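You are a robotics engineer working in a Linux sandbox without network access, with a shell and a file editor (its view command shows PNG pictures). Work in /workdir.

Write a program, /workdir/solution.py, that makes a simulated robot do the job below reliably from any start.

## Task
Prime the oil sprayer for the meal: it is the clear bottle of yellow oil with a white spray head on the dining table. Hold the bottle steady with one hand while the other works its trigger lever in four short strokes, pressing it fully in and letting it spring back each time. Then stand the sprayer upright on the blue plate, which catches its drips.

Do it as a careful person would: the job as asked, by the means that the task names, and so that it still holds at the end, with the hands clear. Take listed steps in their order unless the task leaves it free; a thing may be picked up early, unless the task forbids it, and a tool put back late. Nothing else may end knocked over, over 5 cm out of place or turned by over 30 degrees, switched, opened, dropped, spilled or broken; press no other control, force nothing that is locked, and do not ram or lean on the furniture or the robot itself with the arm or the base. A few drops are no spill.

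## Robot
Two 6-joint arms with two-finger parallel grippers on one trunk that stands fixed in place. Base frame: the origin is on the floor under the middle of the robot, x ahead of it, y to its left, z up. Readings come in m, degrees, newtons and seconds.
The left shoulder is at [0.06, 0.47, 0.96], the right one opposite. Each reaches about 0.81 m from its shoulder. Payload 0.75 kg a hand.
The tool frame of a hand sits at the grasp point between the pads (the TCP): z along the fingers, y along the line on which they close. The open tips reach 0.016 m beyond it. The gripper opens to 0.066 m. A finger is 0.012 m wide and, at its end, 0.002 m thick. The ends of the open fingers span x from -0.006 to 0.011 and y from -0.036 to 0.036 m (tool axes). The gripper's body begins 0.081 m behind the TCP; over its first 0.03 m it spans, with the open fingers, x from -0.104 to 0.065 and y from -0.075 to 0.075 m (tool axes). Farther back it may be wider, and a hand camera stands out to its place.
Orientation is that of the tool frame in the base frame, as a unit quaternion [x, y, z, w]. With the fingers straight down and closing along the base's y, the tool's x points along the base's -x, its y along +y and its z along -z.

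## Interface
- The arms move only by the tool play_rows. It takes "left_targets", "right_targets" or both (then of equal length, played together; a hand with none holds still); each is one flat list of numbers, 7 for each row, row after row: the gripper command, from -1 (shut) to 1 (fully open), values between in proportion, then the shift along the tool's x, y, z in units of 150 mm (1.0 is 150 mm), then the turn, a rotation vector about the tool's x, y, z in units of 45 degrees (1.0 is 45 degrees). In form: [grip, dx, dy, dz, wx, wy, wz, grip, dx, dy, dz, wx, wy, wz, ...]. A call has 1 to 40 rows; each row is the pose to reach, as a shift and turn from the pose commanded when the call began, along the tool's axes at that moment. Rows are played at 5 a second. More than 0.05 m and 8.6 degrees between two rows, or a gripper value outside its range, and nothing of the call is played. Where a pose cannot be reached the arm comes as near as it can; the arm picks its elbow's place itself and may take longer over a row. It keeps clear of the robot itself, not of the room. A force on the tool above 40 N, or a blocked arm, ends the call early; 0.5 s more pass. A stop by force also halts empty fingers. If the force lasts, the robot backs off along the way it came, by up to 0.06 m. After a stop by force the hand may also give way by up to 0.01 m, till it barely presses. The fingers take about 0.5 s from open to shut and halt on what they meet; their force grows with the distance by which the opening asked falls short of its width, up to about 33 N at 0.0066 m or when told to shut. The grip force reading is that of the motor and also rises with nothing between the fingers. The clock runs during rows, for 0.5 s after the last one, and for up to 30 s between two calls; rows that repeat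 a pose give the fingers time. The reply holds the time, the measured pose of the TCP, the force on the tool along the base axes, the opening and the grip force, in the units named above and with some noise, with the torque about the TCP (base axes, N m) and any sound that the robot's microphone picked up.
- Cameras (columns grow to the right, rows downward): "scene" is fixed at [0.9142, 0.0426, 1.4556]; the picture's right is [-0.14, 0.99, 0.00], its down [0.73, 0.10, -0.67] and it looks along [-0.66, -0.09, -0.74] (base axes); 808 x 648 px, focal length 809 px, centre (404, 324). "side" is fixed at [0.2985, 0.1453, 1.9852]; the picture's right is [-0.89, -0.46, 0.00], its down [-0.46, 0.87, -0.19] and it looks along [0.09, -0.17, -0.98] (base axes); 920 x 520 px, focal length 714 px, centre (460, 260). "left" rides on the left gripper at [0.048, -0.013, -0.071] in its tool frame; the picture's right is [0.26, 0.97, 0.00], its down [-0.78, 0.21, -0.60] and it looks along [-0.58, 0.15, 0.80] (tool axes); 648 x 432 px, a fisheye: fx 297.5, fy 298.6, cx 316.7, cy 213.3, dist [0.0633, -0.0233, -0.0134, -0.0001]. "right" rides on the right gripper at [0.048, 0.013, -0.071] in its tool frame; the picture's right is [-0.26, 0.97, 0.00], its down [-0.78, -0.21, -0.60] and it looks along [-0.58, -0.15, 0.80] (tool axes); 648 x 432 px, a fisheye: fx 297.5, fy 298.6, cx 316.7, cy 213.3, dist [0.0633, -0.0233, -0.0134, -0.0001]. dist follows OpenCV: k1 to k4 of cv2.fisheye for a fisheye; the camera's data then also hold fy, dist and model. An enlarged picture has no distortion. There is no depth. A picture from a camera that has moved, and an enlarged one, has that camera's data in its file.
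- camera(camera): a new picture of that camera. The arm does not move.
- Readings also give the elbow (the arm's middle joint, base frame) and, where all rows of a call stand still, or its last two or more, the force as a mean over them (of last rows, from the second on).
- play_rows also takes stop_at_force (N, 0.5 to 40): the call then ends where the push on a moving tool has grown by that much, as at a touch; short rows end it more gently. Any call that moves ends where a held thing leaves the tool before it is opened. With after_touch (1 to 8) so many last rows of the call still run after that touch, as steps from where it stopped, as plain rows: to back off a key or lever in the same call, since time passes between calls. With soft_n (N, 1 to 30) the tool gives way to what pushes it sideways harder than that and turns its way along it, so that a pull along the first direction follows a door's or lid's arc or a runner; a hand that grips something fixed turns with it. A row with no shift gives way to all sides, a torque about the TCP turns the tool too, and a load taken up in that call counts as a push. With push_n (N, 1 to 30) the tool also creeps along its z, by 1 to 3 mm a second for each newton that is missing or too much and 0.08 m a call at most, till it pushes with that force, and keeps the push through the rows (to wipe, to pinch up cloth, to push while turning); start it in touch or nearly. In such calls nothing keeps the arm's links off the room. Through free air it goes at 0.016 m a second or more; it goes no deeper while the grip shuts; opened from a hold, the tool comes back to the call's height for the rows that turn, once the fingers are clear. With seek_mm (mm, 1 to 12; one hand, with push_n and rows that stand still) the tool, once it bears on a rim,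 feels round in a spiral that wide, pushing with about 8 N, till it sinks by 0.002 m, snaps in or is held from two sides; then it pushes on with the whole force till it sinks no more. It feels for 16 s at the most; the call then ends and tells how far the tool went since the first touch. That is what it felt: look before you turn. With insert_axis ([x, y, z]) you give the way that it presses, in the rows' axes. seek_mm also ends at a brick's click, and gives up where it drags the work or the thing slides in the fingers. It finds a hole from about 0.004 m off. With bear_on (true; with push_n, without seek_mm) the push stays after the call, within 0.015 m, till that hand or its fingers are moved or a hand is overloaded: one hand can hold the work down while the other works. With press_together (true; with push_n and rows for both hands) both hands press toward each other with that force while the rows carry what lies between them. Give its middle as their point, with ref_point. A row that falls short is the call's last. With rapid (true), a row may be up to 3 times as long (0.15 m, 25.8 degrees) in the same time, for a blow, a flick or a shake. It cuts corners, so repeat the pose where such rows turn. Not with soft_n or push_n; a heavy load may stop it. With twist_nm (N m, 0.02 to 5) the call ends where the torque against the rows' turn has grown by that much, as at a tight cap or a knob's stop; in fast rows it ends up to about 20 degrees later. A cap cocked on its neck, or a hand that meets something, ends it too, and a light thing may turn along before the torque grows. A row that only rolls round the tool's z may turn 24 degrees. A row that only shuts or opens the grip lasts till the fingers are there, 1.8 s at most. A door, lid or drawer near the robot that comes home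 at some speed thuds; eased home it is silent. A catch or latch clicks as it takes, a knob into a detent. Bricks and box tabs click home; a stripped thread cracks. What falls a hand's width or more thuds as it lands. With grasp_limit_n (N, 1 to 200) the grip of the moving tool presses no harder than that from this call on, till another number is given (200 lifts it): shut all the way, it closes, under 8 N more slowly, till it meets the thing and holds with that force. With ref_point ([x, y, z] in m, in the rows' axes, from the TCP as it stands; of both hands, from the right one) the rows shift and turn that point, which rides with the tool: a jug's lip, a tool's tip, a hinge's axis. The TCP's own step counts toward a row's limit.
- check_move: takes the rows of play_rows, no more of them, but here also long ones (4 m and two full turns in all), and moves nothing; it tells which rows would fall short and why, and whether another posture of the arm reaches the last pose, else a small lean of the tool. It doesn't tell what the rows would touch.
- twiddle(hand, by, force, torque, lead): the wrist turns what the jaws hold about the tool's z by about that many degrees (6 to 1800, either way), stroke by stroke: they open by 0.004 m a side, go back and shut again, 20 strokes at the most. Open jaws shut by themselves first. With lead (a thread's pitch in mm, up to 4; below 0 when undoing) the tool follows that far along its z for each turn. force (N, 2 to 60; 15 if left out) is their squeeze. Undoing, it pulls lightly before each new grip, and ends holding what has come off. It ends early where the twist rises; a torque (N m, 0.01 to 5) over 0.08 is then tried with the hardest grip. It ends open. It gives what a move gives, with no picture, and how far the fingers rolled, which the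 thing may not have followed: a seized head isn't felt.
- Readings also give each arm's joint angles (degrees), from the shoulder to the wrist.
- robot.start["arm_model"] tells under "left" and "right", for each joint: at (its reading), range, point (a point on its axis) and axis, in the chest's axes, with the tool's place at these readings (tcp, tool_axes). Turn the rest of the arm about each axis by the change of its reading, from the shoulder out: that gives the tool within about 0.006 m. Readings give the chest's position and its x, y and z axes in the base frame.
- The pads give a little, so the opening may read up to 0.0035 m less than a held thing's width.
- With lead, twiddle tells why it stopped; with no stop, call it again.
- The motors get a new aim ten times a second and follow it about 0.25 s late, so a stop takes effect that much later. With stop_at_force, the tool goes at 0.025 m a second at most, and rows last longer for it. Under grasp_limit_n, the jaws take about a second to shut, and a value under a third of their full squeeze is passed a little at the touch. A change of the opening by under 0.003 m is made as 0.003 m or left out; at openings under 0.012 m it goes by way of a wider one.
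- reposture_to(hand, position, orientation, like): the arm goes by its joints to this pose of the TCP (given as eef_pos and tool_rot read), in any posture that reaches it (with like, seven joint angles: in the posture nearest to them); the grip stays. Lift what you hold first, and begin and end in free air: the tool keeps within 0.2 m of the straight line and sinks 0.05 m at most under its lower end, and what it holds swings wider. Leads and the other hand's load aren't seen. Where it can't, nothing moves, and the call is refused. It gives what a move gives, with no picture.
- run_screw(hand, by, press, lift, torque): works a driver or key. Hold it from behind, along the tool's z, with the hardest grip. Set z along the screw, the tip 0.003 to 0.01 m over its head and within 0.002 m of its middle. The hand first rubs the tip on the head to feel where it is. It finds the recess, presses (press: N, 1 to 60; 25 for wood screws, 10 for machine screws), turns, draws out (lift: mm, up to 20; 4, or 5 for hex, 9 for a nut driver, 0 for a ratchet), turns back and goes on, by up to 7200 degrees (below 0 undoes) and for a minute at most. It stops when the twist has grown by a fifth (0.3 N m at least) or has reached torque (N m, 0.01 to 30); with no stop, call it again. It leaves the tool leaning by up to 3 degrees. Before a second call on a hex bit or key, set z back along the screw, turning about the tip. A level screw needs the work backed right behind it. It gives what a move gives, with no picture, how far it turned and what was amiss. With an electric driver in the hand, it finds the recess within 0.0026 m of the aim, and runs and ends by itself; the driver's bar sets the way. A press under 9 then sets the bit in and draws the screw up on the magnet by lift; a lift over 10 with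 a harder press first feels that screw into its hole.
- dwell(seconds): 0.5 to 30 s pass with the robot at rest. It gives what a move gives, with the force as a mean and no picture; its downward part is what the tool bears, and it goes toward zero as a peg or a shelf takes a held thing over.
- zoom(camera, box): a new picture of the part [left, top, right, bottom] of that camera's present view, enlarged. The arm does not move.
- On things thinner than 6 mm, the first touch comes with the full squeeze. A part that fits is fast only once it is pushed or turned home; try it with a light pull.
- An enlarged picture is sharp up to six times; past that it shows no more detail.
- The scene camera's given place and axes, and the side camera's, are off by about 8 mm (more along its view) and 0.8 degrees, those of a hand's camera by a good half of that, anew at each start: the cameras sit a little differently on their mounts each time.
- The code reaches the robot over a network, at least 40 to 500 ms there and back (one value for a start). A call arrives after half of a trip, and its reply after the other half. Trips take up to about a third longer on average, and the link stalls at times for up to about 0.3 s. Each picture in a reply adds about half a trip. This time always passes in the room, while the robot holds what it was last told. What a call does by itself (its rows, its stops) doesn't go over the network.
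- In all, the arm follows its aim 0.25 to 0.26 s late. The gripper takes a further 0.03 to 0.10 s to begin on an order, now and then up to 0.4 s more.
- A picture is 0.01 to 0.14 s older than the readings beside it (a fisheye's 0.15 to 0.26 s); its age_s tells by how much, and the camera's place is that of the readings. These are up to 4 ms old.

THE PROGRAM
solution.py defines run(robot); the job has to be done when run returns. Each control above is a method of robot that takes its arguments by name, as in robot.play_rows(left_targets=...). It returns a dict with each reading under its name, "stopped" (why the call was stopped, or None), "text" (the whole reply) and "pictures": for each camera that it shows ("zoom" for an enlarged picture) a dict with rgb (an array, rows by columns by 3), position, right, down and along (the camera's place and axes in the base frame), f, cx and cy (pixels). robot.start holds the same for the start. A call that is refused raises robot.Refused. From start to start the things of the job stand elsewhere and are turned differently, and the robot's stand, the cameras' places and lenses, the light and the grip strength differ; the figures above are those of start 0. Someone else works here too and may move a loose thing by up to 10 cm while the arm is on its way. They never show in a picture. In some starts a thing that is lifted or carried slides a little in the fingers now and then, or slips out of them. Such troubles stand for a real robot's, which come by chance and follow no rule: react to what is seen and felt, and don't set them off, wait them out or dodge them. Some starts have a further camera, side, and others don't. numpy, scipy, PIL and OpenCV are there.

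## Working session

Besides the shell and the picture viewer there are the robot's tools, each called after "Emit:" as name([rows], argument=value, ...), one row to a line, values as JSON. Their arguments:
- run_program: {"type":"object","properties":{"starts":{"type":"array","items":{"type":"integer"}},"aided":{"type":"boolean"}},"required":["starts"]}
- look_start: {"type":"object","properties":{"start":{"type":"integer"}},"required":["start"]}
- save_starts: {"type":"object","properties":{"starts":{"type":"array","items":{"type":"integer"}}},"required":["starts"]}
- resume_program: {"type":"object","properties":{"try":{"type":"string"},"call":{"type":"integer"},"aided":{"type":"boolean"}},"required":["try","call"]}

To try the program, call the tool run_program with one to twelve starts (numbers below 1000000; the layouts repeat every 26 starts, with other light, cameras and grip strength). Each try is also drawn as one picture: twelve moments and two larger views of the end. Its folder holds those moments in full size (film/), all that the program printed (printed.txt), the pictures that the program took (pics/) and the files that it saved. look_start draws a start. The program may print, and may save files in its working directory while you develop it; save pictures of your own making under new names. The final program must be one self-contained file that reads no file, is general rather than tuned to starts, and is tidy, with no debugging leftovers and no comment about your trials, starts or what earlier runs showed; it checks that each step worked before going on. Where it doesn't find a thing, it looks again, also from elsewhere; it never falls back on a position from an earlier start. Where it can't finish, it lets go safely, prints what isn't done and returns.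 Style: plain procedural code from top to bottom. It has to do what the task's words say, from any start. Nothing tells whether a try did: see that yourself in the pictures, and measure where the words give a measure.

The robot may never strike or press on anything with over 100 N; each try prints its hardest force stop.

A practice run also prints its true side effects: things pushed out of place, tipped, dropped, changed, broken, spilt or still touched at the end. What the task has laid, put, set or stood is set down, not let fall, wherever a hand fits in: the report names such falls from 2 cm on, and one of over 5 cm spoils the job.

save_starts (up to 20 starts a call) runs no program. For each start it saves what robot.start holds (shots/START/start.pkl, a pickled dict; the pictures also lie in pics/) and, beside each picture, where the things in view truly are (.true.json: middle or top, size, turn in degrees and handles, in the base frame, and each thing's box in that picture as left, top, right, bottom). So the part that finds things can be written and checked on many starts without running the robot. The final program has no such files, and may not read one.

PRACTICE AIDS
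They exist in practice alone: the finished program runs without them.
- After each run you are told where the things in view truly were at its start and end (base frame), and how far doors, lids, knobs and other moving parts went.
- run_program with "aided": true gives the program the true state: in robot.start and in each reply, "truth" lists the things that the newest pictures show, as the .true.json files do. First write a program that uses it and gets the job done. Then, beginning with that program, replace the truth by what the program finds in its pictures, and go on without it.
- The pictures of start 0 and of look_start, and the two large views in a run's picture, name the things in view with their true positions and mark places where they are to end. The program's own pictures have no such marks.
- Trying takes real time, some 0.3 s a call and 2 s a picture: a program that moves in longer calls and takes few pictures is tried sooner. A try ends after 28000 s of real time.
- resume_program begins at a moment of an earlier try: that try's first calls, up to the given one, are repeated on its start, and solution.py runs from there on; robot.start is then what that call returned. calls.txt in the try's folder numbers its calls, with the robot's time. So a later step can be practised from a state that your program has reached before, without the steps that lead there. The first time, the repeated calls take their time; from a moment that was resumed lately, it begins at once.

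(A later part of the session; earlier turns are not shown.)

View /tmp/a.png

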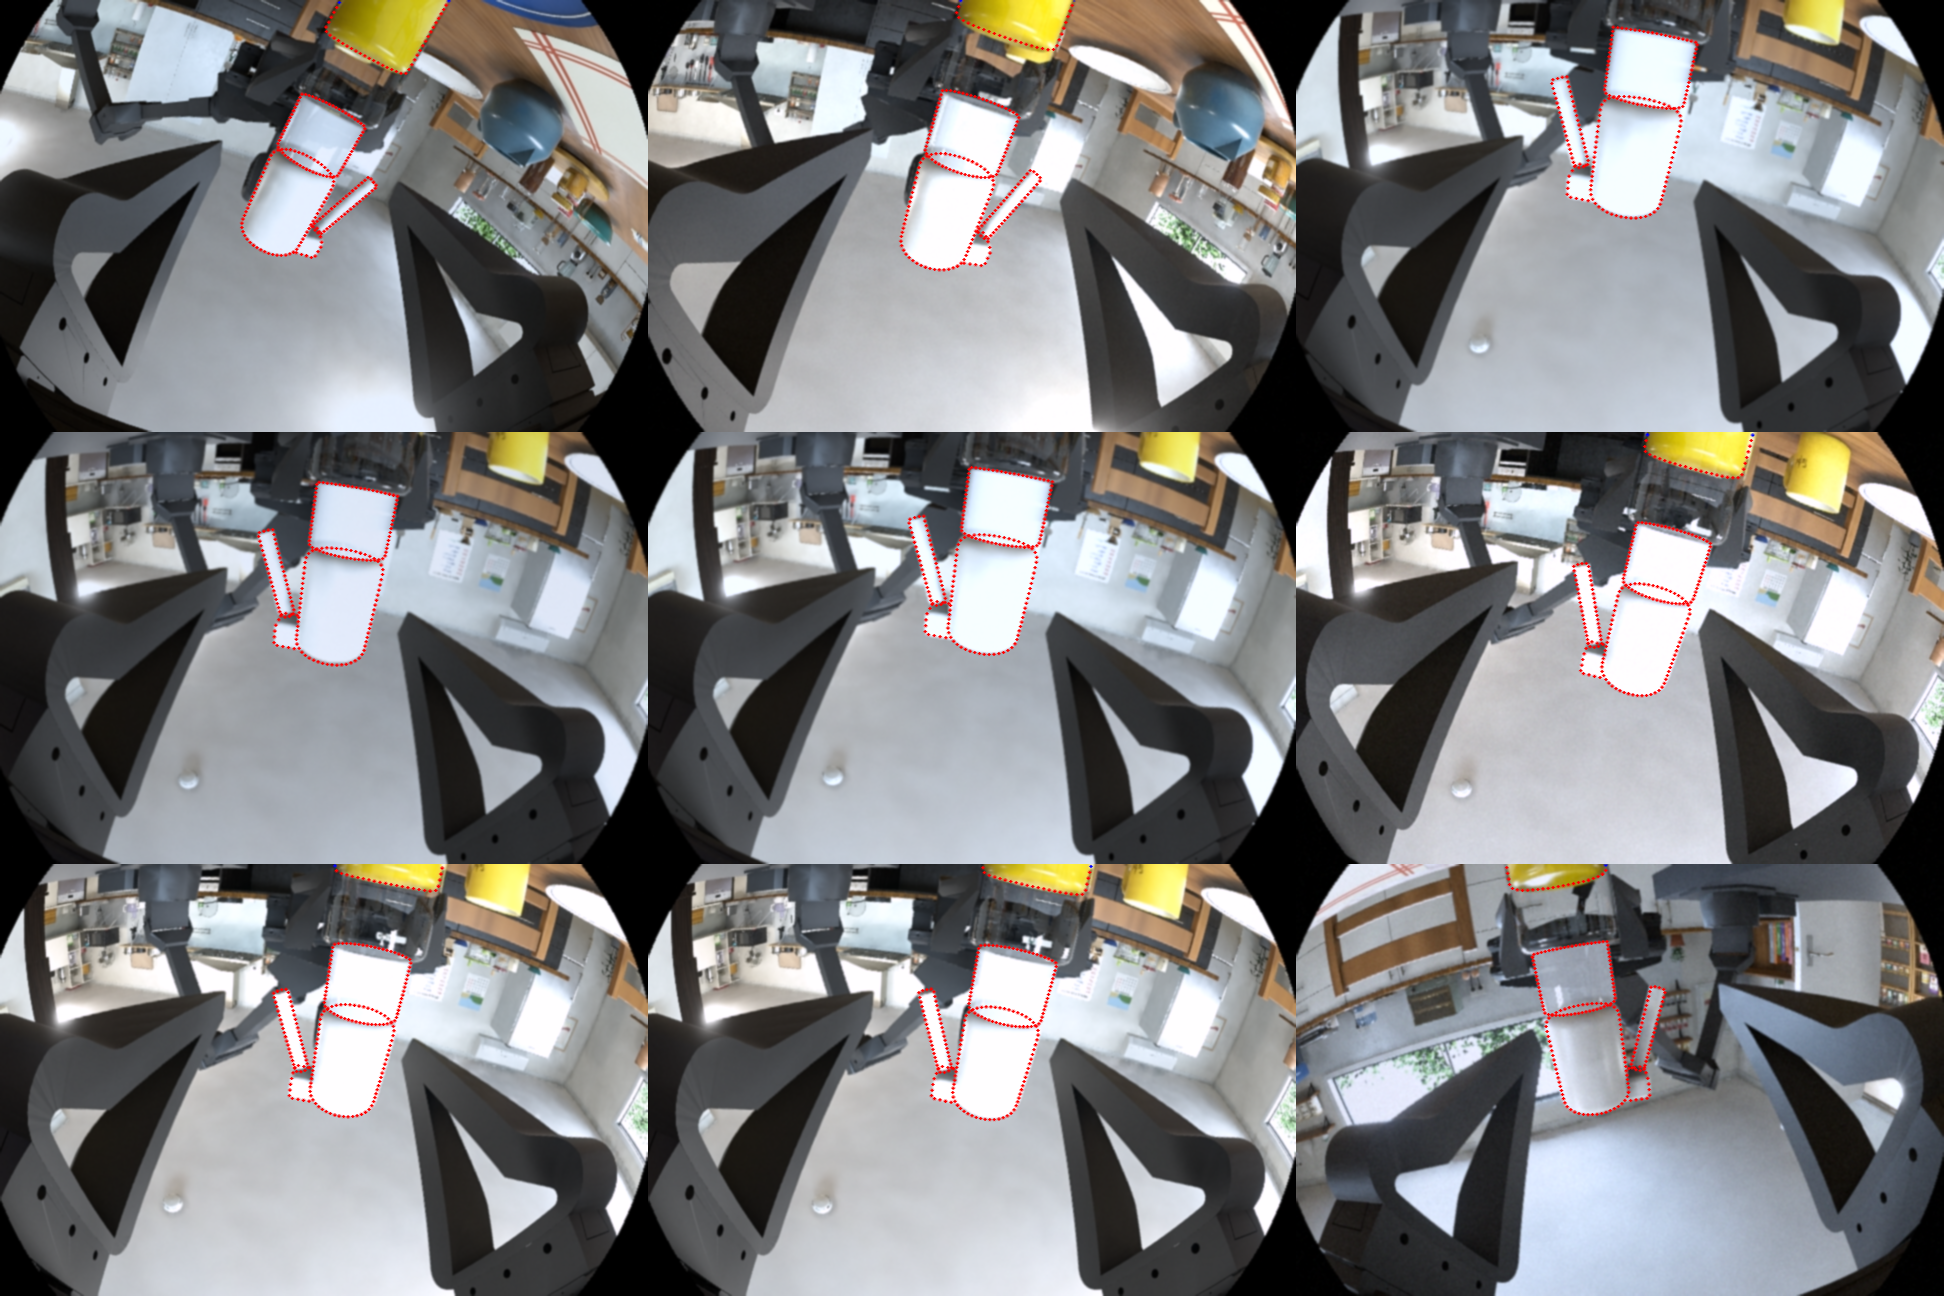

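```bash
cd /workdir; wc -l src/*; cat src/00_head.py; cat src/10_vision.py
```

```text
   75 src/00_head.py
  485 src/10_vision.py
  179 src/20_motion.py
  145 src/30_plan.py
  464 src/40_job.py
 1348 total
from contextlib import suppress
from types import SimpleNamespace

import cv2
import numpy as np
from scipy.ndimage import gaussian_filter1d, map_coordinates, maximum_filter1d
from scipy.spatial.transform import Rotation

UP = np.array([0.0, 0.0, 1.0])
TABLE = 0.75
PLATE_RADIUS = 0.105
PLATE_RIM = 0.02
PLATE_FLOOR = 0.008
OBSTACLE_RADIUS = 0.04
OIL_RADIUS, OIL_HEIGHTS = 0.0277, (0.005, 0.095)
NECK_RADIUS, NECK_HEIGHTS = 0.0224, (0.136, 0.171)
HEAD_RADIUS, HEAD_HEIGHTS = 0.0233, (0.176, 0.24)
PIVOT = np.array([0.0311, 0.0, 0.22])
TRIGGER_RADIUS = 0.0046
TRIGGER_LENGTH = 0.055
TRIGGER_SLANT = 19.7
TRIGGER_STOP = 20.4
TRIGGER_IN = 17.2
TRIGGER_OUT = 10.0
WEAK_MERIT, FAIR_MERIT, SURE_MERIT = 1.45, 1.7, 2.1
NOZZLE_ANGLES = np.arange(-180, 180, 4)
FINGER = np.array([[-0.0223, 0.0056, -0.04], [-0.0018, 0.0, 0.0178], [0.0079, 0.0, 0.0178],
                   [0.0079, 0.0027, 0.0178], [0.0162, 0.0191, -0.022]])

SIDE = {"left": 1, "right": -1}
OTHER = {"left": "right", "right": "left"}
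SHOULDER = {hand: np.array([0.06, 0.47 * side, 0.96]) for hand, side in SIDE.items()}
MIRROR = {"left": np.array([-1, 1, 1, -1, 1, -1]), "right": np.ones(6)}
UPPER_ARM = np.array([0.06, 0.0, 0.3])
FOREARM = 0.3
HAND = 0.2
SAG = np.array([0.0, -1.3, -0.55, 0.0, 0.0, 0.0])
SLACK = np.array([0.15, 1.05, 0.5, 0.0, 0.0, 0.0])
SLACK_GAIN = 10
GIVE = np.array([0.38, 0.32, 0.3, 0.45, 0.45, 3.0])
WEIGHT = 3.5
ROW_UNITS = np.repeat([0.15, np.radians(45)], 3)

PLATFORM_FRONT = 0.18
GRASP_HEIGHT = 0.112
GRASP_PITCH = 15
LOOK_PITCH = 30
LOOK_DISTANCE = 0.14
PRESS_POINT = np.array([0.05, 0.0, 0.18])
PRESS_OVERLAP = 0.009
LIGHTEST_PUSH = 8
HARDEST_PUSH = 26
PRESS_ROLL = 6
PRESS_PITCH = 8
FINGER_WEDGE = -4
LONGEST_STRETCH = 0.58
HOVER = 0.038
LEG = 0.05
DIRECTIONS = np.arange(-150, 151, 5)
REGRASP_COST = 2.5
EASY_LIFT, HARDEST_LIFT, EASY_LOWERING = 2.06, 2.13, 2.26
CLEARANCE = 0.17
LOOKOUTS = [(40, -18, 87, -3, 93, 10), (29, -3, 70, 3, 108, -30), (13, 13, 49, 10, 113, -63)]
HELD_OPENING = 0.058
GREATEST_SKEW = 16
READY_GAP = 0.024
STROKES = 4
ATTEMPTS = 30
FRUITLESS_GRASPS = 8


class Trouble(Exception):
    """A step did not go as planned."""


# ---------------------------------------------------------------- geometry

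def unit(v):
    return v / (np.linalg.norm(v, axis=-1, keepdims=True) + 1e-15)


def turn(axis, degrees):
    return Rotation.from_euler(axis, degrees, degrees=True).as_matrix()


def spin(vector):
    return Rotation.from_rotvec(vector).as_matrix()


def wrap(degrees):
    return (degrees + 180) % 360 - 180


def heading(degrees):
    return np.array([np.cos(np.radians(degrees)), np.sin(np.radians(degrees)), 0.0])


def azimuth(v):
    return np.degrees(np.arctan2(v[1], v[0]))


def grid(*axes):
    return np.stack(np.meshgrid(*axes, indexing="ij"), -1).reshape(-1, len(axes))


def span(half, step):
    count = round(half / step)
    return np.arange(-count, count + 1) * step


def cylinder(radius, low, high, rounding):
    """Points on an upright cylinder with rounded rims."""
    rings = []
    for a in np.radians([0, 22, 45, 68, 90]):
        r, rise = radius - rounding * (1 - np.cos(a)), rounding * (1 - np.sin(a))
        rings += [(r, low + rise), (r, high - rise)]
    return np.array([r * heading(a) + z * UP for r, z in rings for a in range(0, 360, 10)])


def sprayer_part(name, pressed=0.0):
    """Points on a convex part, in the sprayer's frame: z up from its foot, x along the nozzle."""
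    if name == "trigger":
        return PIVOT + ROD @ turn("y", pressed - TRIGGER_SLANT).T
    return PARTS[name]


PARTS = {"oil": cylinder(OIL_RADIUS, *OIL_HEIGHTS, 0.002),
         "neck": cylinder(NECK_RADIUS, *NECK_HEIGHTS, 0.0),
         "head": cylinder(HEAD_RADIUS, *HEAD_HEIGHTS, 0.005),
         "nozzle": grid([0.020, 0.0366], [-0.0105, 0.0105], [0.225, 0.239])}
CUES = {"oil": "yellow", "neck": "lab", "head": "lab", "nozzle": "lab", "trigger": "lab"}
TABLE_SPOTS = grid(np.arange(0.2, 0.9, 0.006), np.arange(-0.6, 0.55, 0.006), [TABLE])
ROD = cylinder(TRIGGER_RADIUS, -TRIGGER_LENGTH, 0.0, 0.0)[:72]


# ---------------------------------------------------------------- pictures

def colour_gains(rgb):
    """Gains that take out a camera's colour cast, judged by the greys among wood and floor."""
    pixels = rgb[::4, ::4].reshape(-1, 3).astype(float)
    pixels = pixels[(pixels.min(1) > 20) & (pixels.max(1) < 245)]
    warmth = pixels[:, 0] / pixels[:, 2]
    low, high = np.percentile(warmth, [12, 24])
    greys = pixels[(warmth >= low) & (warmth <= high)]
    return np.clip(np.median(greys[:, 1:2] / greys, axis=0) * [0.97, 1, 1.05], 0.7, 1.4)


def make_view(picture, gains):
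    """A picture's camera model together with the colour maps that the fits work on."""
    rgb = cv2.GaussianBlur((picture["rgb"] * gains / 255).astype(np.float32), (0, 0), 0.9)
    red, green, blue = cv2.split(rgb)
    yellow = (np.minimum(red, green) - blue - 0.7 * np.abs(0.9 * red - green)) / (red + 0.04)
    rgb = np.minimum(rgb, 1)
    lab = cv2.cvtColor(rgb, cv2.COLOR_RGB2Lab)
    chroma, hue = cv2.cartToPolar(*cv2.split(lab)[1:], angleInDegrees=True)
    return {"eye": np.array(picture["position"], float),
            "axes": np.array([picture["right"], picture["down"], picture["along"]], float),
            "focal": np.array([picture["f"], picture.get("fy", picture["f"])]),
            "centre": np.array([picture["cx"], picture["cy"]]),
            "dist": picture["dist"] if picture.get("model") == "fisheye" else None,
            "size": np.array(rgb.shape[1::-1]),
            "rgb": rgb,
            "lab": lab,
            "wood": 1.0 * (chroma > 10) * (hue > 40) * (hue < 74),
            "yellow": np.clip((yellow - 0.03) / 0.35, 0, 1),
            "deep yellow": np.clip((yellow - 0.28) / 0.15, 0, 1),
            "blue": np.clip(((blue - green) / (blue + 0.04) - 0.14) / 0.1, 0, 1),
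            "teal": np.clip(((green - red) / (green + 0.08) - 0.14) / 0.06, 0, 1) * (blue < 1.35 * green),
            "screens": []}


def project(view, points):
    local = (points - view["eye"]) @ view["axes"].T
    if view["dist"] is None:
        flat = local[..., :2] / np.maximum(local[..., 2:], 1e-3)
    else:
        radius = np.linalg.norm(local[..., :2], axis=-1, keepdims=True) + 1e-12
        angle = np.minimum(np.arctan2(radius, local[..., 2:]), 1.3)
        bent = angle * np.polyval([*view["dist"][::-1], 1], angle ** 2)
        flat = local[..., :2] / radius * bent
    return view["centre"] + view["focal"] * flat


def read(image, pixels):
    """Bilinear samples of an image at an array of pixels."""
    at = [pixels[..., 1], pixels[..., 0]]
    if image.ndim == 2:
        return map_coordinates(image, at, order=1, mode="nearest")
    return np.stack([read(image[..., c], pixels) for c in range(3)], -1)


def in_sight(view, points, border=3):
    """Which points lie inside the picture and not behind the hand's own fingers."""
    pixels = project(view, points)
    seen = ((pixels > border) & (pixels < view["size"] - 1 - border)).all(-1)
    if view["dist"] is not None:
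        seen &= np.linalg.norm(pixels - view["centre"], axis=-1) < 305
    rays = unit(points - view["eye"])
    for normals in view["screens"]:
        seen &= (rays @ normals.T > 0.012).any(-1)
    return seen


def edge_profiles(view, points, outward, reach, cue):
    """Edge strength (0 to 1) at each whole pixel along the outward normals of outline points."""
    pixels = project(view, points)
    normals = unit(project(view, points + 1e-4 * outward) - pixels)
    line = pixels[:, None] + np.arange(-reach - 1, reach + 2)[:, None] * normals[:, None]
    sideways = normals[:, None, ::-1] * [1.5, -1.5]
    values = sum(read(view[cue], line + k * sideways) for k in (-1, 0, 1)) / 3
    drop = values[:, :-2] - values[:, 2:]
    if cue == "yellow":
        strength = np.maximum(drop, 0) / 0.15 * np.clip(2 - 2 * values[:, 2:], 0, 1)
    else:
        strength = np.linalg.norm(drop, axis=-1) / 4.0
    return pixels, normals, strength ** 2 / (1 + strength ** 2), strength


def match_scores(view, points, outward, cue, moved, blur):
    """Summed edge strength for several displaced copies (first axis of moved) of an outline."""
    pixels = project(view, points)
    normals = unit(project(view, points + 1e-4 * outward) - pixels)
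    offsets = np.round(((project(view, moved) - pixels) * normals).sum(-1)).astype(int)
    reach = min(np.abs(offsets).max(), 200) + 3
    edges = gaussian_filter1d(edge_profiles(view, points, outward, reach, cue)[2], blur, axis=1)
    found = edges[np.arange(len(points)), np.clip(offsets + reach, 0, 2 * reach)]
    return (found * in_sight(view, moved)).sum(-1)


def snap(view, outlines, place, values, mean, spread, widths):
    """Adjust values so that the placed outlines lie on the picture's edges.

    outlines(values) lists (name, cue, points, outward) and place(name, points, values) carries
    them into the view's frame; mean and spread hold the values where the picture says little.
    """
    values, spread = np.array(values, float), np.array(spread, float)
    for width in widths:
        targets = []
        for name, cue, points, outward in outlines(values):
            here = place(name, points, values)
            reach = int(2 * width) + 2
            pixels, normals, edges, raw = edge_profiles(
                view, here, place(name, points + outward, values) - here, reach, cue)
            near = np.exp(-0.5 * (np.arange(-reach, reach + 1) / width) ** 2)
            peaks = np.zeros_like(edges)
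            peaks[:, 1:-1] = (raw[:, 1:-1] >= raw[:, 2:]) & (raw[:, 1:-1] > raw[:, :-2])
            best = np.clip((peaks * edges * near).argmax(1), 1, 2 * reach - 1)
            rows = np.arange(len(best))
            before, top, after = raw[rows, best - 1], raw[rows, best], raw[rows, best + 1]
            fine = np.clip((after - before) / np.maximum(2 * (2 * top - before - after), 1e-6), -.5, .5)
            targets.append((name, points, pixels + (best - reach + fine)[:, None] * normals, normals,
                            (peaks * edges)[rows, best] * in_sight(view, here)))
        if not targets:
            return values, {}

        def misses(v):
            return [((project(view, place(name, points, v)) - goal) * normals).sum(-1)
                    for name, points, goal, normals, _ in targets]

        strength = np.concatenate([target[4] for target in targets])
        miss = np.concatenate(misses(values))
        slope = np.stack([(np.concatenate(misses(values + 1e-3 * step)) - miss) * 1e3
                          for step in np.diag(spread)], 1)
        change = np.zeros(len(values))
        for softness in (width, width / 2, width / 3):
            weight = strength / (1 + ((miss + slope @ change) / softness) ** 2) / 4
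            change = np.linalg.solve(slope.T @ (slope * weight[:, None]) + np.eye(len(values)),
                                     (mean - values) / spread - slope.T @ (weight * miss))
        values = values + change * spread
    return values, {target[0]: float(np.mean(target[4] * (np.abs(miss) < 1.5)))
                    for target, miss in zip(targets, misses(values))}


# ---------------------------------------------------------------- the hand cameras

def finger_edges(opening, eye):
    """For each finger, the three edges that outline it to the hand camera, with outward normals."""
    fingers = []
    for side in (-1, 1):
        corners = (FINGER + [0, opening / 2, 0]) * [1, side, 1]
        edges = []
        for a, b in ((corners[0], corners[1]), (corners[1], corners[2]), (corners[3], corners[4])):
            normal = unit(np.cross(a - eye, b - eye))
            edges.append((a, b, normal * np.sign(normal @ (eye - corners.mean(0)))))
        fingers.append(edges)
    return fingers


def calibrate_mount(view, tcp, tool, opening):
    """Where a hand camera truly sits in its tool frame, from the outline of the open fingers."""
    eye, axes = (view["eye"] - tcp) @ tool, view["axes"] @ tool
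    view = dict(view, eye=eye, axes=axes)
    edges = sum(finger_edges(opening, eye), [])
    along = [np.linspace(0.1, 0.9, 4 + int(300 * np.linalg.norm(b - a))) for a, b, _ in edges]
    points = np.array([a + t * (b - a) for (a, b, _), ts in zip(edges, along) for t in ts])
    outward = np.array([normal for (_, _, normal), ts in zip(edges, along) for _ in ts])
    shifts = grid(*[span(0.012, 0.0012)] * 3)
    scores = match_scores(view, points, outward, "lab", points + shifts[:, None], 1.5)
    values, quality = snap(view, lambda v: [("fingers", "lab", points, outward)],
                           lambda _, p, v: eye + (p - eye) @ spin(v[3:]).T + v[:3],
                           [*shifts[scores.argmax()], 0, 0, 0], np.zeros(6),
                           [0.004] * 3 + [0.006] * 3, [4, 3, 2, 2])
    twist = spin(values[3:])
    return {"eye": eye - values[:3] @ twist, "axes": axes @ twist, "quality": quality["fingers"]}


def mounted(view, mount, tcp, tool, opening):
    """A hand camera's view, placed by its calibrated mount in the frame of that arm's readings."""
    screens = [np.array([tool @ normal for _, _, normal in edges])
               for edges in finger_edges(opening, mount["eye"])]
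    return dict(view, eye=tcp + tool @ mount["eye"], axes=mount["axes"] @ tool.T, screens=screens)


# ---------------------------------------------------------------- finding the sprayer

def outline(cloud, eye, count):
    """Evenly spaced points on the outline of a convex cloud seen from eye, with outward normals."""
    rays = cloud - eye
    forward = unit(rays.mean(0))
    across = np.linalg.svd(forward[None])[2][1:]
    flat = rays @ across.T / (rays @ forward)[:, None]
    hull = cv2.convexHull(flat.astype(np.float32) * 1000, returnPoints=False).ravel()
    hull = np.append(hull, hull[0])
    arc = np.append(0, np.cumsum(np.linalg.norm(np.diff(flat[hull], axis=0), axis=1)))
    at = (np.arange(count) + 0.5) / count * arc[-1]
    points = np.stack([np.interp(at, arc, cloud[hull, k]) for k in range(3)], 1)
    normals = unit(np.cross(np.diff(cloud[hull], axis=0)[np.searchsorted(arc, at) - 1], points - eye))
    return points, normals * np.sign(normals @ -forward)[:, None]


def part_outline(name, eye, pressed=0.0):
    """The outline of a part that the head leaves visible, all in the sprayer's frame."""
    count = {"oil": 90, "neck": 70, "head": 70, "nozzle": 20, "trigger": 44}[name]
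    points, outward = outline(sprayer_part(name, pressed), eye, count)
    if name in ("neck", "head"):
        return points, outward
    path = points[:, None] + unit(eye - points)[:, None] * np.arange(0, 0.2, 0.004)[:, None]
    covered = (np.hypot(path[..., 0], path[..., 1]) < HEAD_RADIUS + 0.001) \
        & (path[..., 2] > 0.135) & (path[..., 2] < 0.239)
    free = ~covered.any(1)
    return points[free], outward[free]


def placed_outline(view, pose, name):
    points, outward = part_outline(name, (view["eye"] - pose["foot"]) @ pose["axes"], pose["pressed"])
    return pose["foot"] + points @ pose["axes"].T, outward @ pose["axes"].T


def upright(foot, nozzle=0.0):
    return {"foot": np.array(foot, float), "axes": turn("z", nozzle), "pressed": 0.0}


def refine_sprayer(view, pose, names, spread, widths):
    """Snap the named parts to the picture. spread: position (m), lean, nozzle, trigger (degrees)."""
    middle = 0.09 * UP

    def posed(v):
        axes = pose["axes"] @ spin([v[3], v[4], 0]) @ turn("z", v[5])
        return dict(pose, foot=pose["foot"] + (pose["axes"] - axes) @ middle + v[:3], axes=axes,
                    pressed=pose["pressed"] + v[6])

    def outlines(v):
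        now = posed(v)
        found = []
        for name in names:
            points, outward = part_outline(name, (view["eye"] - now["foot"]) @ now["axes"], now["pressed"])
            seen = in_sight(view, now["foot"] + points @ now["axes"].T)
            points, outward = points[seen], outward[seen]
            if name == "trigger":
                back = turn("y", now["pressed"])
                points, outward = PIVOT + (points - PIVOT) @ back, outward @ back
            if len(points) > 3:
                found.append((name, CUES[name], points, outward))
        return found

    def place(name, points, v):
        now = posed(v)
        if name == "trigger":
            points = PIVOT + (points - PIVOT) @ turn("y", now["pressed"]).T
        return now["foot"] + points @ now["axes"].T

    position, lean, nozzle, trigger = spread
    values, quality = snap(view, outlines, place, np.zeros(7), np.zeros(7),
                           [position] * 3 + [np.radians(lean)] * 2 + [nozzle, trigger], widths)
    return dict(posed(values), quality=quality)


def silhouettes(view, feet, axes, radius, low, high):
    """For many poses of a cylinder at once: pixels on its outline, their outward normals and which are in sight."""
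    height = ((view["eye"] - feet) * axes).sum(1, keepdims=True)
    radial = view["eye"] - feet - height * axes
    graze = np.arccos(np.minimum(radius / np.linalg.norm(radial, axis=1, keepdims=True), 1))
    part, level = np.linspace(0, 1, 7)[:-1], np.zeros(6)
    angles = np.hstack([graze + level, graze + part * (2 * np.pi * (height > high) - 2 * graze),
                        level - graze, part * (2 * graze - 2 * np.pi * (height < low)) - graze])[..., None]
    heights = low + (high - low) * np.hstack([part, level + 1, 1 - part, level])[:, None]
    toward = unit(radial)[:, None]
    corners = feet[:, None] + heights * axes[:, None] \
        + radius * (np.cos(angles) * toward + np.sin(angles) * np.cross(axes[:, None], toward))
    pixels = project(view, corners)
    sides = np.roll(pixels, -1, 1) - pixels
    return pixels + sides / 2, unit(sides[..., ::-1] * [-1, 1]), in_sight(view, (corners + np.roll(corners, -1, 1)) / 2)


def oriented_edges(view):
    """Maps of edge strength, one for each of eight directions across the edge. Clutter scores near zero."""
    if "edges" not in view:
        dx, dy = (cv2.Sobel(view["lab"], cv2.CV_32F, *order) / 16 for order in ((1, 0), (0, 1)))
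        power = np.array([((dx * np.cos(a) + dy * np.sin(a)) ** 2).sum(-1) for a in np.arange(8) * np.pi / 8], np.float32)
        power = power / (1 + power) * (power / (power.max(0) + 1e-6)) ** 4
        view["edges"] = power - 0.7 * power.mean(0)
    return view["edges"]


def pose_scores(view, feet, axes, blur, lower):
    """How well many poses of the head and a lower part, the oil or the neck, agree with a blurred picture.

    Outlines should lie along edges, and the oil's should have yellow inside it only.
    """
    def at(pixels):
        return tuple(np.clip(np.round(pixels).astype(int), 0, view["size"] - 1).T[::-1].swapaxes(1, 2))

    def mean(values, seen):
        return (values * seen).sum(1) / (seen.sum(1) + 4)

    def edge_score(pixels, normals, seen):
        direction = np.round(np.arctan2(normals[..., 1], normals[..., 0]) * 8 / np.pi).astype(int) % 8
        return mean(edges[(direction, *at(pixels))], seen)

    edges = np.tanh(np.array([cv2.GaussianBlur(edge, (0, 0), blur) for edge in oriented_edges(view)]) * blur)
    head = edge_score(*silhouettes(view, feet, axes, HEAD_RADIUS, *HEAD_HEIGHTS))
    if lower == "neck":
        return head + edge_score(*silhouettes(view, feet, axes, NECK_RADIUS, *NECK_HEIGHTS))
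    yellow = cv2.GaussianBlur(view["yellow"], (0, 0), blur / 2)
    pixels, normals, seen = silhouettes(view, feet, axes, OIL_RADIUS, *OIL_HEIGHTS)
    inside, outside = (yellow[at(pixels + side * (1 + blur) * normals)] for side in (-1, 1))
    return head + mean(1.3 * inside - outside, seen) + 0.6 * edge_score(pixels, normals, seen)


def merit(pose):
    return sum(pose["quality"].values())


def fit_sprayer(view, pose, reach, lean, lower="oil"):
    """The bottle's axis in one picture, from a pose that may be off by reach (one for each of its axes, or for all) and lean.

    A swarm of poses is thinned out and resampled ever more finely; its best members are snapped to the edges.
    """
    random = np.random.default_rng(0)
    middle = pose["foot"] + GRASP_HEIGHT * pose["axes"][:, 2]
    ranges = np.append(np.broadcast_to(reach, 3), np.radians([lean, lean]))
    pixel = np.linalg.norm(middle - view["eye"]) / view["focal"][0]
    swarm = random.uniform(-1, 1, (5000, 5))
    for spread in (0.16, 0.11, 0.07, 0.045, 0.03, 0.02):
        leans = spin((swarm * ranges)[:, 3:] @ pose["axes"].T[:2])
        axes = leans @ pose["axes"][:, 2]
        feet = middle + (swarm * ranges)[:, :3] @ pose["axes"].T - GRASP_HEIGHT * axes
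        blur = np.clip(0.8 * spread * np.max(reach) / pixel, 1.5, 12)
        order = np.argsort(0.02 * (swarm ** 2).sum(1) - pose_scores(view, feet, axes, blur, lower))
        swarm = np.repeat(swarm[order[:120]], 12, 0) + random.normal(0, spread, (1440, 5)) * [1, 1, 1, 1.5, 1.5]
    starts = [pose] + [dict(pose, foot=feet[k], axes=leans[k] @ pose["axes"]) for k in order[[0, 15]]]
    fits = [refine_sprayer(view, start, [lower, "head"], (0.01, min(lean / 2, 4), 1, 1), [4, 3, 2, 2]) for start in starts]
    for fit in fits:
        fit["quality"]["match"] = pose_scores(view, fit["foot"][None], fit["axes"].T[2:], 2.0, lower)[0]
    return max(fits, key=lambda fit: merit(fit) + 0.1 * (fit is fits[0]))


def nozzle_scores(view, pose):
    """How well the picture supports each of NOZZLE_ANGLES as the nozzle's azimuth."""
    face = pose["foot"] + np.linspace(0.18, 0.23, 8)[:, None] * pose["axes"][:, 2]
    white = np.median(read(view["lab"], project(view, face)), axis=0)
    blur = max(1.0, 0.001 * view["focal"][0] / np.linalg.norm(face[0] - view["eye"]))
    reach = int(3 * blur)
    near = np.exp(-0.5 * (np.arange(-reach, reach + 1) / (1.5 * blur)) ** 2)
    scores = np.zeros(len(NOZZLE_ANGLES))
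    for k, angle in enumerate(NOZZLE_ANGLES):
        turned = dict(pose, axes=pose["axes"] @ turn("z", angle - azimuth(pose["axes"][:, 0])))
        for name in ("nozzle", "trigger"):
            points, outward = placed_outline(view, turned, name)
            seen = in_sight(view, points)
            points, outward = points[seen], outward[seen]
            if len(points):
                edges = (edge_profiles(view, points, outward, reach, "lab")[2] * near).max(1)
                colour = read(view["lab"], project(view, points - 0.003 * outward)) - white
                alike = np.exp(-0.5 * ((colour / [25, 8, 10]) ** 2).sum(1))
                scores[k] += (edges * alike - 0.3).sum()
    return scores


def convincing(pose):
    """Whether a fit is good enough to stand for the sprayer without any earlier sighting."""
    return merit(pose) > SURE_MERIT and pose["quality"].get("oil", 0) > 0.35


def share(view, image, spots, sideways, heights, nearer=0.0):
    """For each spot on the table, the mean of an image over a panel that stands there facing the camera."""
    across = unit(np.cross(UP, spots - view["eye"]))
    panel = grid(sideways, heights)
    points = (spots + nearer * np.cross(UP, across))[:, None] + panel[:, :1] * across[:, None] + panel[:, 1:] * UP
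    seen = in_sight(view, points)
    return (read(image, project(view, points)) * seen).sum(1) / np.maximum(seen.sum(1), len(panel) / 2)


def search_sprayer(view, level, lean):
    """The best fit among the spots on a level that look like yellow oil under a white head, or None."""
    oil, lab = view["deep yellow"], view["lab"]
    tint = np.hypot(lab[..., 1], lab[..., 2]) / (lab[..., 0] + 1)
    white = np.clip((lab[..., 0] - 35) / 25, 0, 1) * np.clip((0.42 - tint) / 0.15, 0, 1)
    spots = TABLE_SPOTS + (level - TABLE) * UP
    spots = spots[share(view, oil, spots, [0], [0.02, 0.07]) > 0.3]
    body = share(view, oil, spots, [-0.02, 0, 0.02], [0.01, 0.04, 0.07, 0.09])
    beside = share(view, oil, spots, [-0.035, 0.035], [0.02, 0.05, 0.08]) \
        + 0.5 * share(view, oil, spots, [-0.015, 0.015], [0.135, 0.15])
    head = share(view, white, spots, [-0.015, 0, 0.015], [0.18, 0.205, 0.23])
    scores = (body - 0.8 * beside) * (0.3 + 0.7 * head)
    fits = []
    while len(fits) < 4 and scores.max(initial=0) > 0.3:
        spot = spots[scores.argmax()]
        fits.append(fit_sprayer(view, upright(spot), 0.025, lean))
        scores[np.linalg.norm(spots - spot, axis=1) < 0.05] = 0
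    fits = [fit for fit in fits if convincing(fit) and abs(fit["foot"][2] - level) < 0.06]
    return max(fits, key=merit, default=None)


# ---------------------------------------------------------------- finding the plate, the obstacles and bare table

def search_plate(view):
    """The middle of the blue plate, at the table's height, and a score from 0 to 1."""
    def ring(spots, radii):
        points = spots[:, None] + [r * heading(a) + PLATE_RIM * UP for r in radii for a in range(0, 360, 15)]
        seen = in_sight(view, points)
        return (read(view["blue"], project(view, points)) * seen).sum(1) \
            / np.maximum(seen.sum(1), 0.6 * seen.shape[1])

    spots = TABLE_SPOTS[::7]
    middle = spots[(ring(spots, [0.04, 0.08]) - ring(spots, [0.125])).argmax()]
    spots = middle + grid(span(0.036, 0.002), span(0.036, 0.002), [0])
    scores = ring(spots, PLATE_RADIUS - np.array([0.004, 0.018, 0.028])) \
        - ring(spots, PLATE_RADIUS + np.array([0.004, 0.01, 0.02]))
    return spots[scores.argmax()], scores.max()


def search_obstacles(view, foot):
    """Spots where a mug, a jug or the like, as wide as OBSTACLE_RADIUS, seems to stand."""
    spots = TABLE_SPOTS[np.linalg.norm((TABLE_SPOTS - foot)[:, :2], axis=1) > 0.095][::2]
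    glaze = np.maximum(view["deep yellow"], view["teal"])
    return spots[share(view, glaze, spots, [-0.022, 0, 0.022], [0.02, 0.045, 0.07], 0.033) > 0.8]


def search_room(views, foot, plate):
    """Spots near the plate that have nothing but it, the sprayer and the table's reddish wood all round them.

    The table's legs are of that wood too, so no spot lies much nearer to the robot than those two things.
    """
    spots = plate + grid(span(0.25, 0.025), span(0.25, 0.025), [0])
    spots = spots[(np.linalg.norm(spots - plate, axis=1) < 0.26) & (spots[:, 0] > min(foot[0], plate[0]) - 0.03)]
    points = spots[:, None] + [r * heading(a) for r in (0.04, 0.08) for a in range(0, 360, 15)]
    bare = np.any([(read(view["wood"], project(view, points)) > 0.5) & in_sight(view, points) for view in views], axis=0)
    bare |= (np.linalg.norm(points - foot, axis=2) < 0.05) | (np.linalg.norm(points - plate, axis=2) < PLATE_RADIUS + 0.02)
    return spots[bare.mean(1) > 0.96]
```

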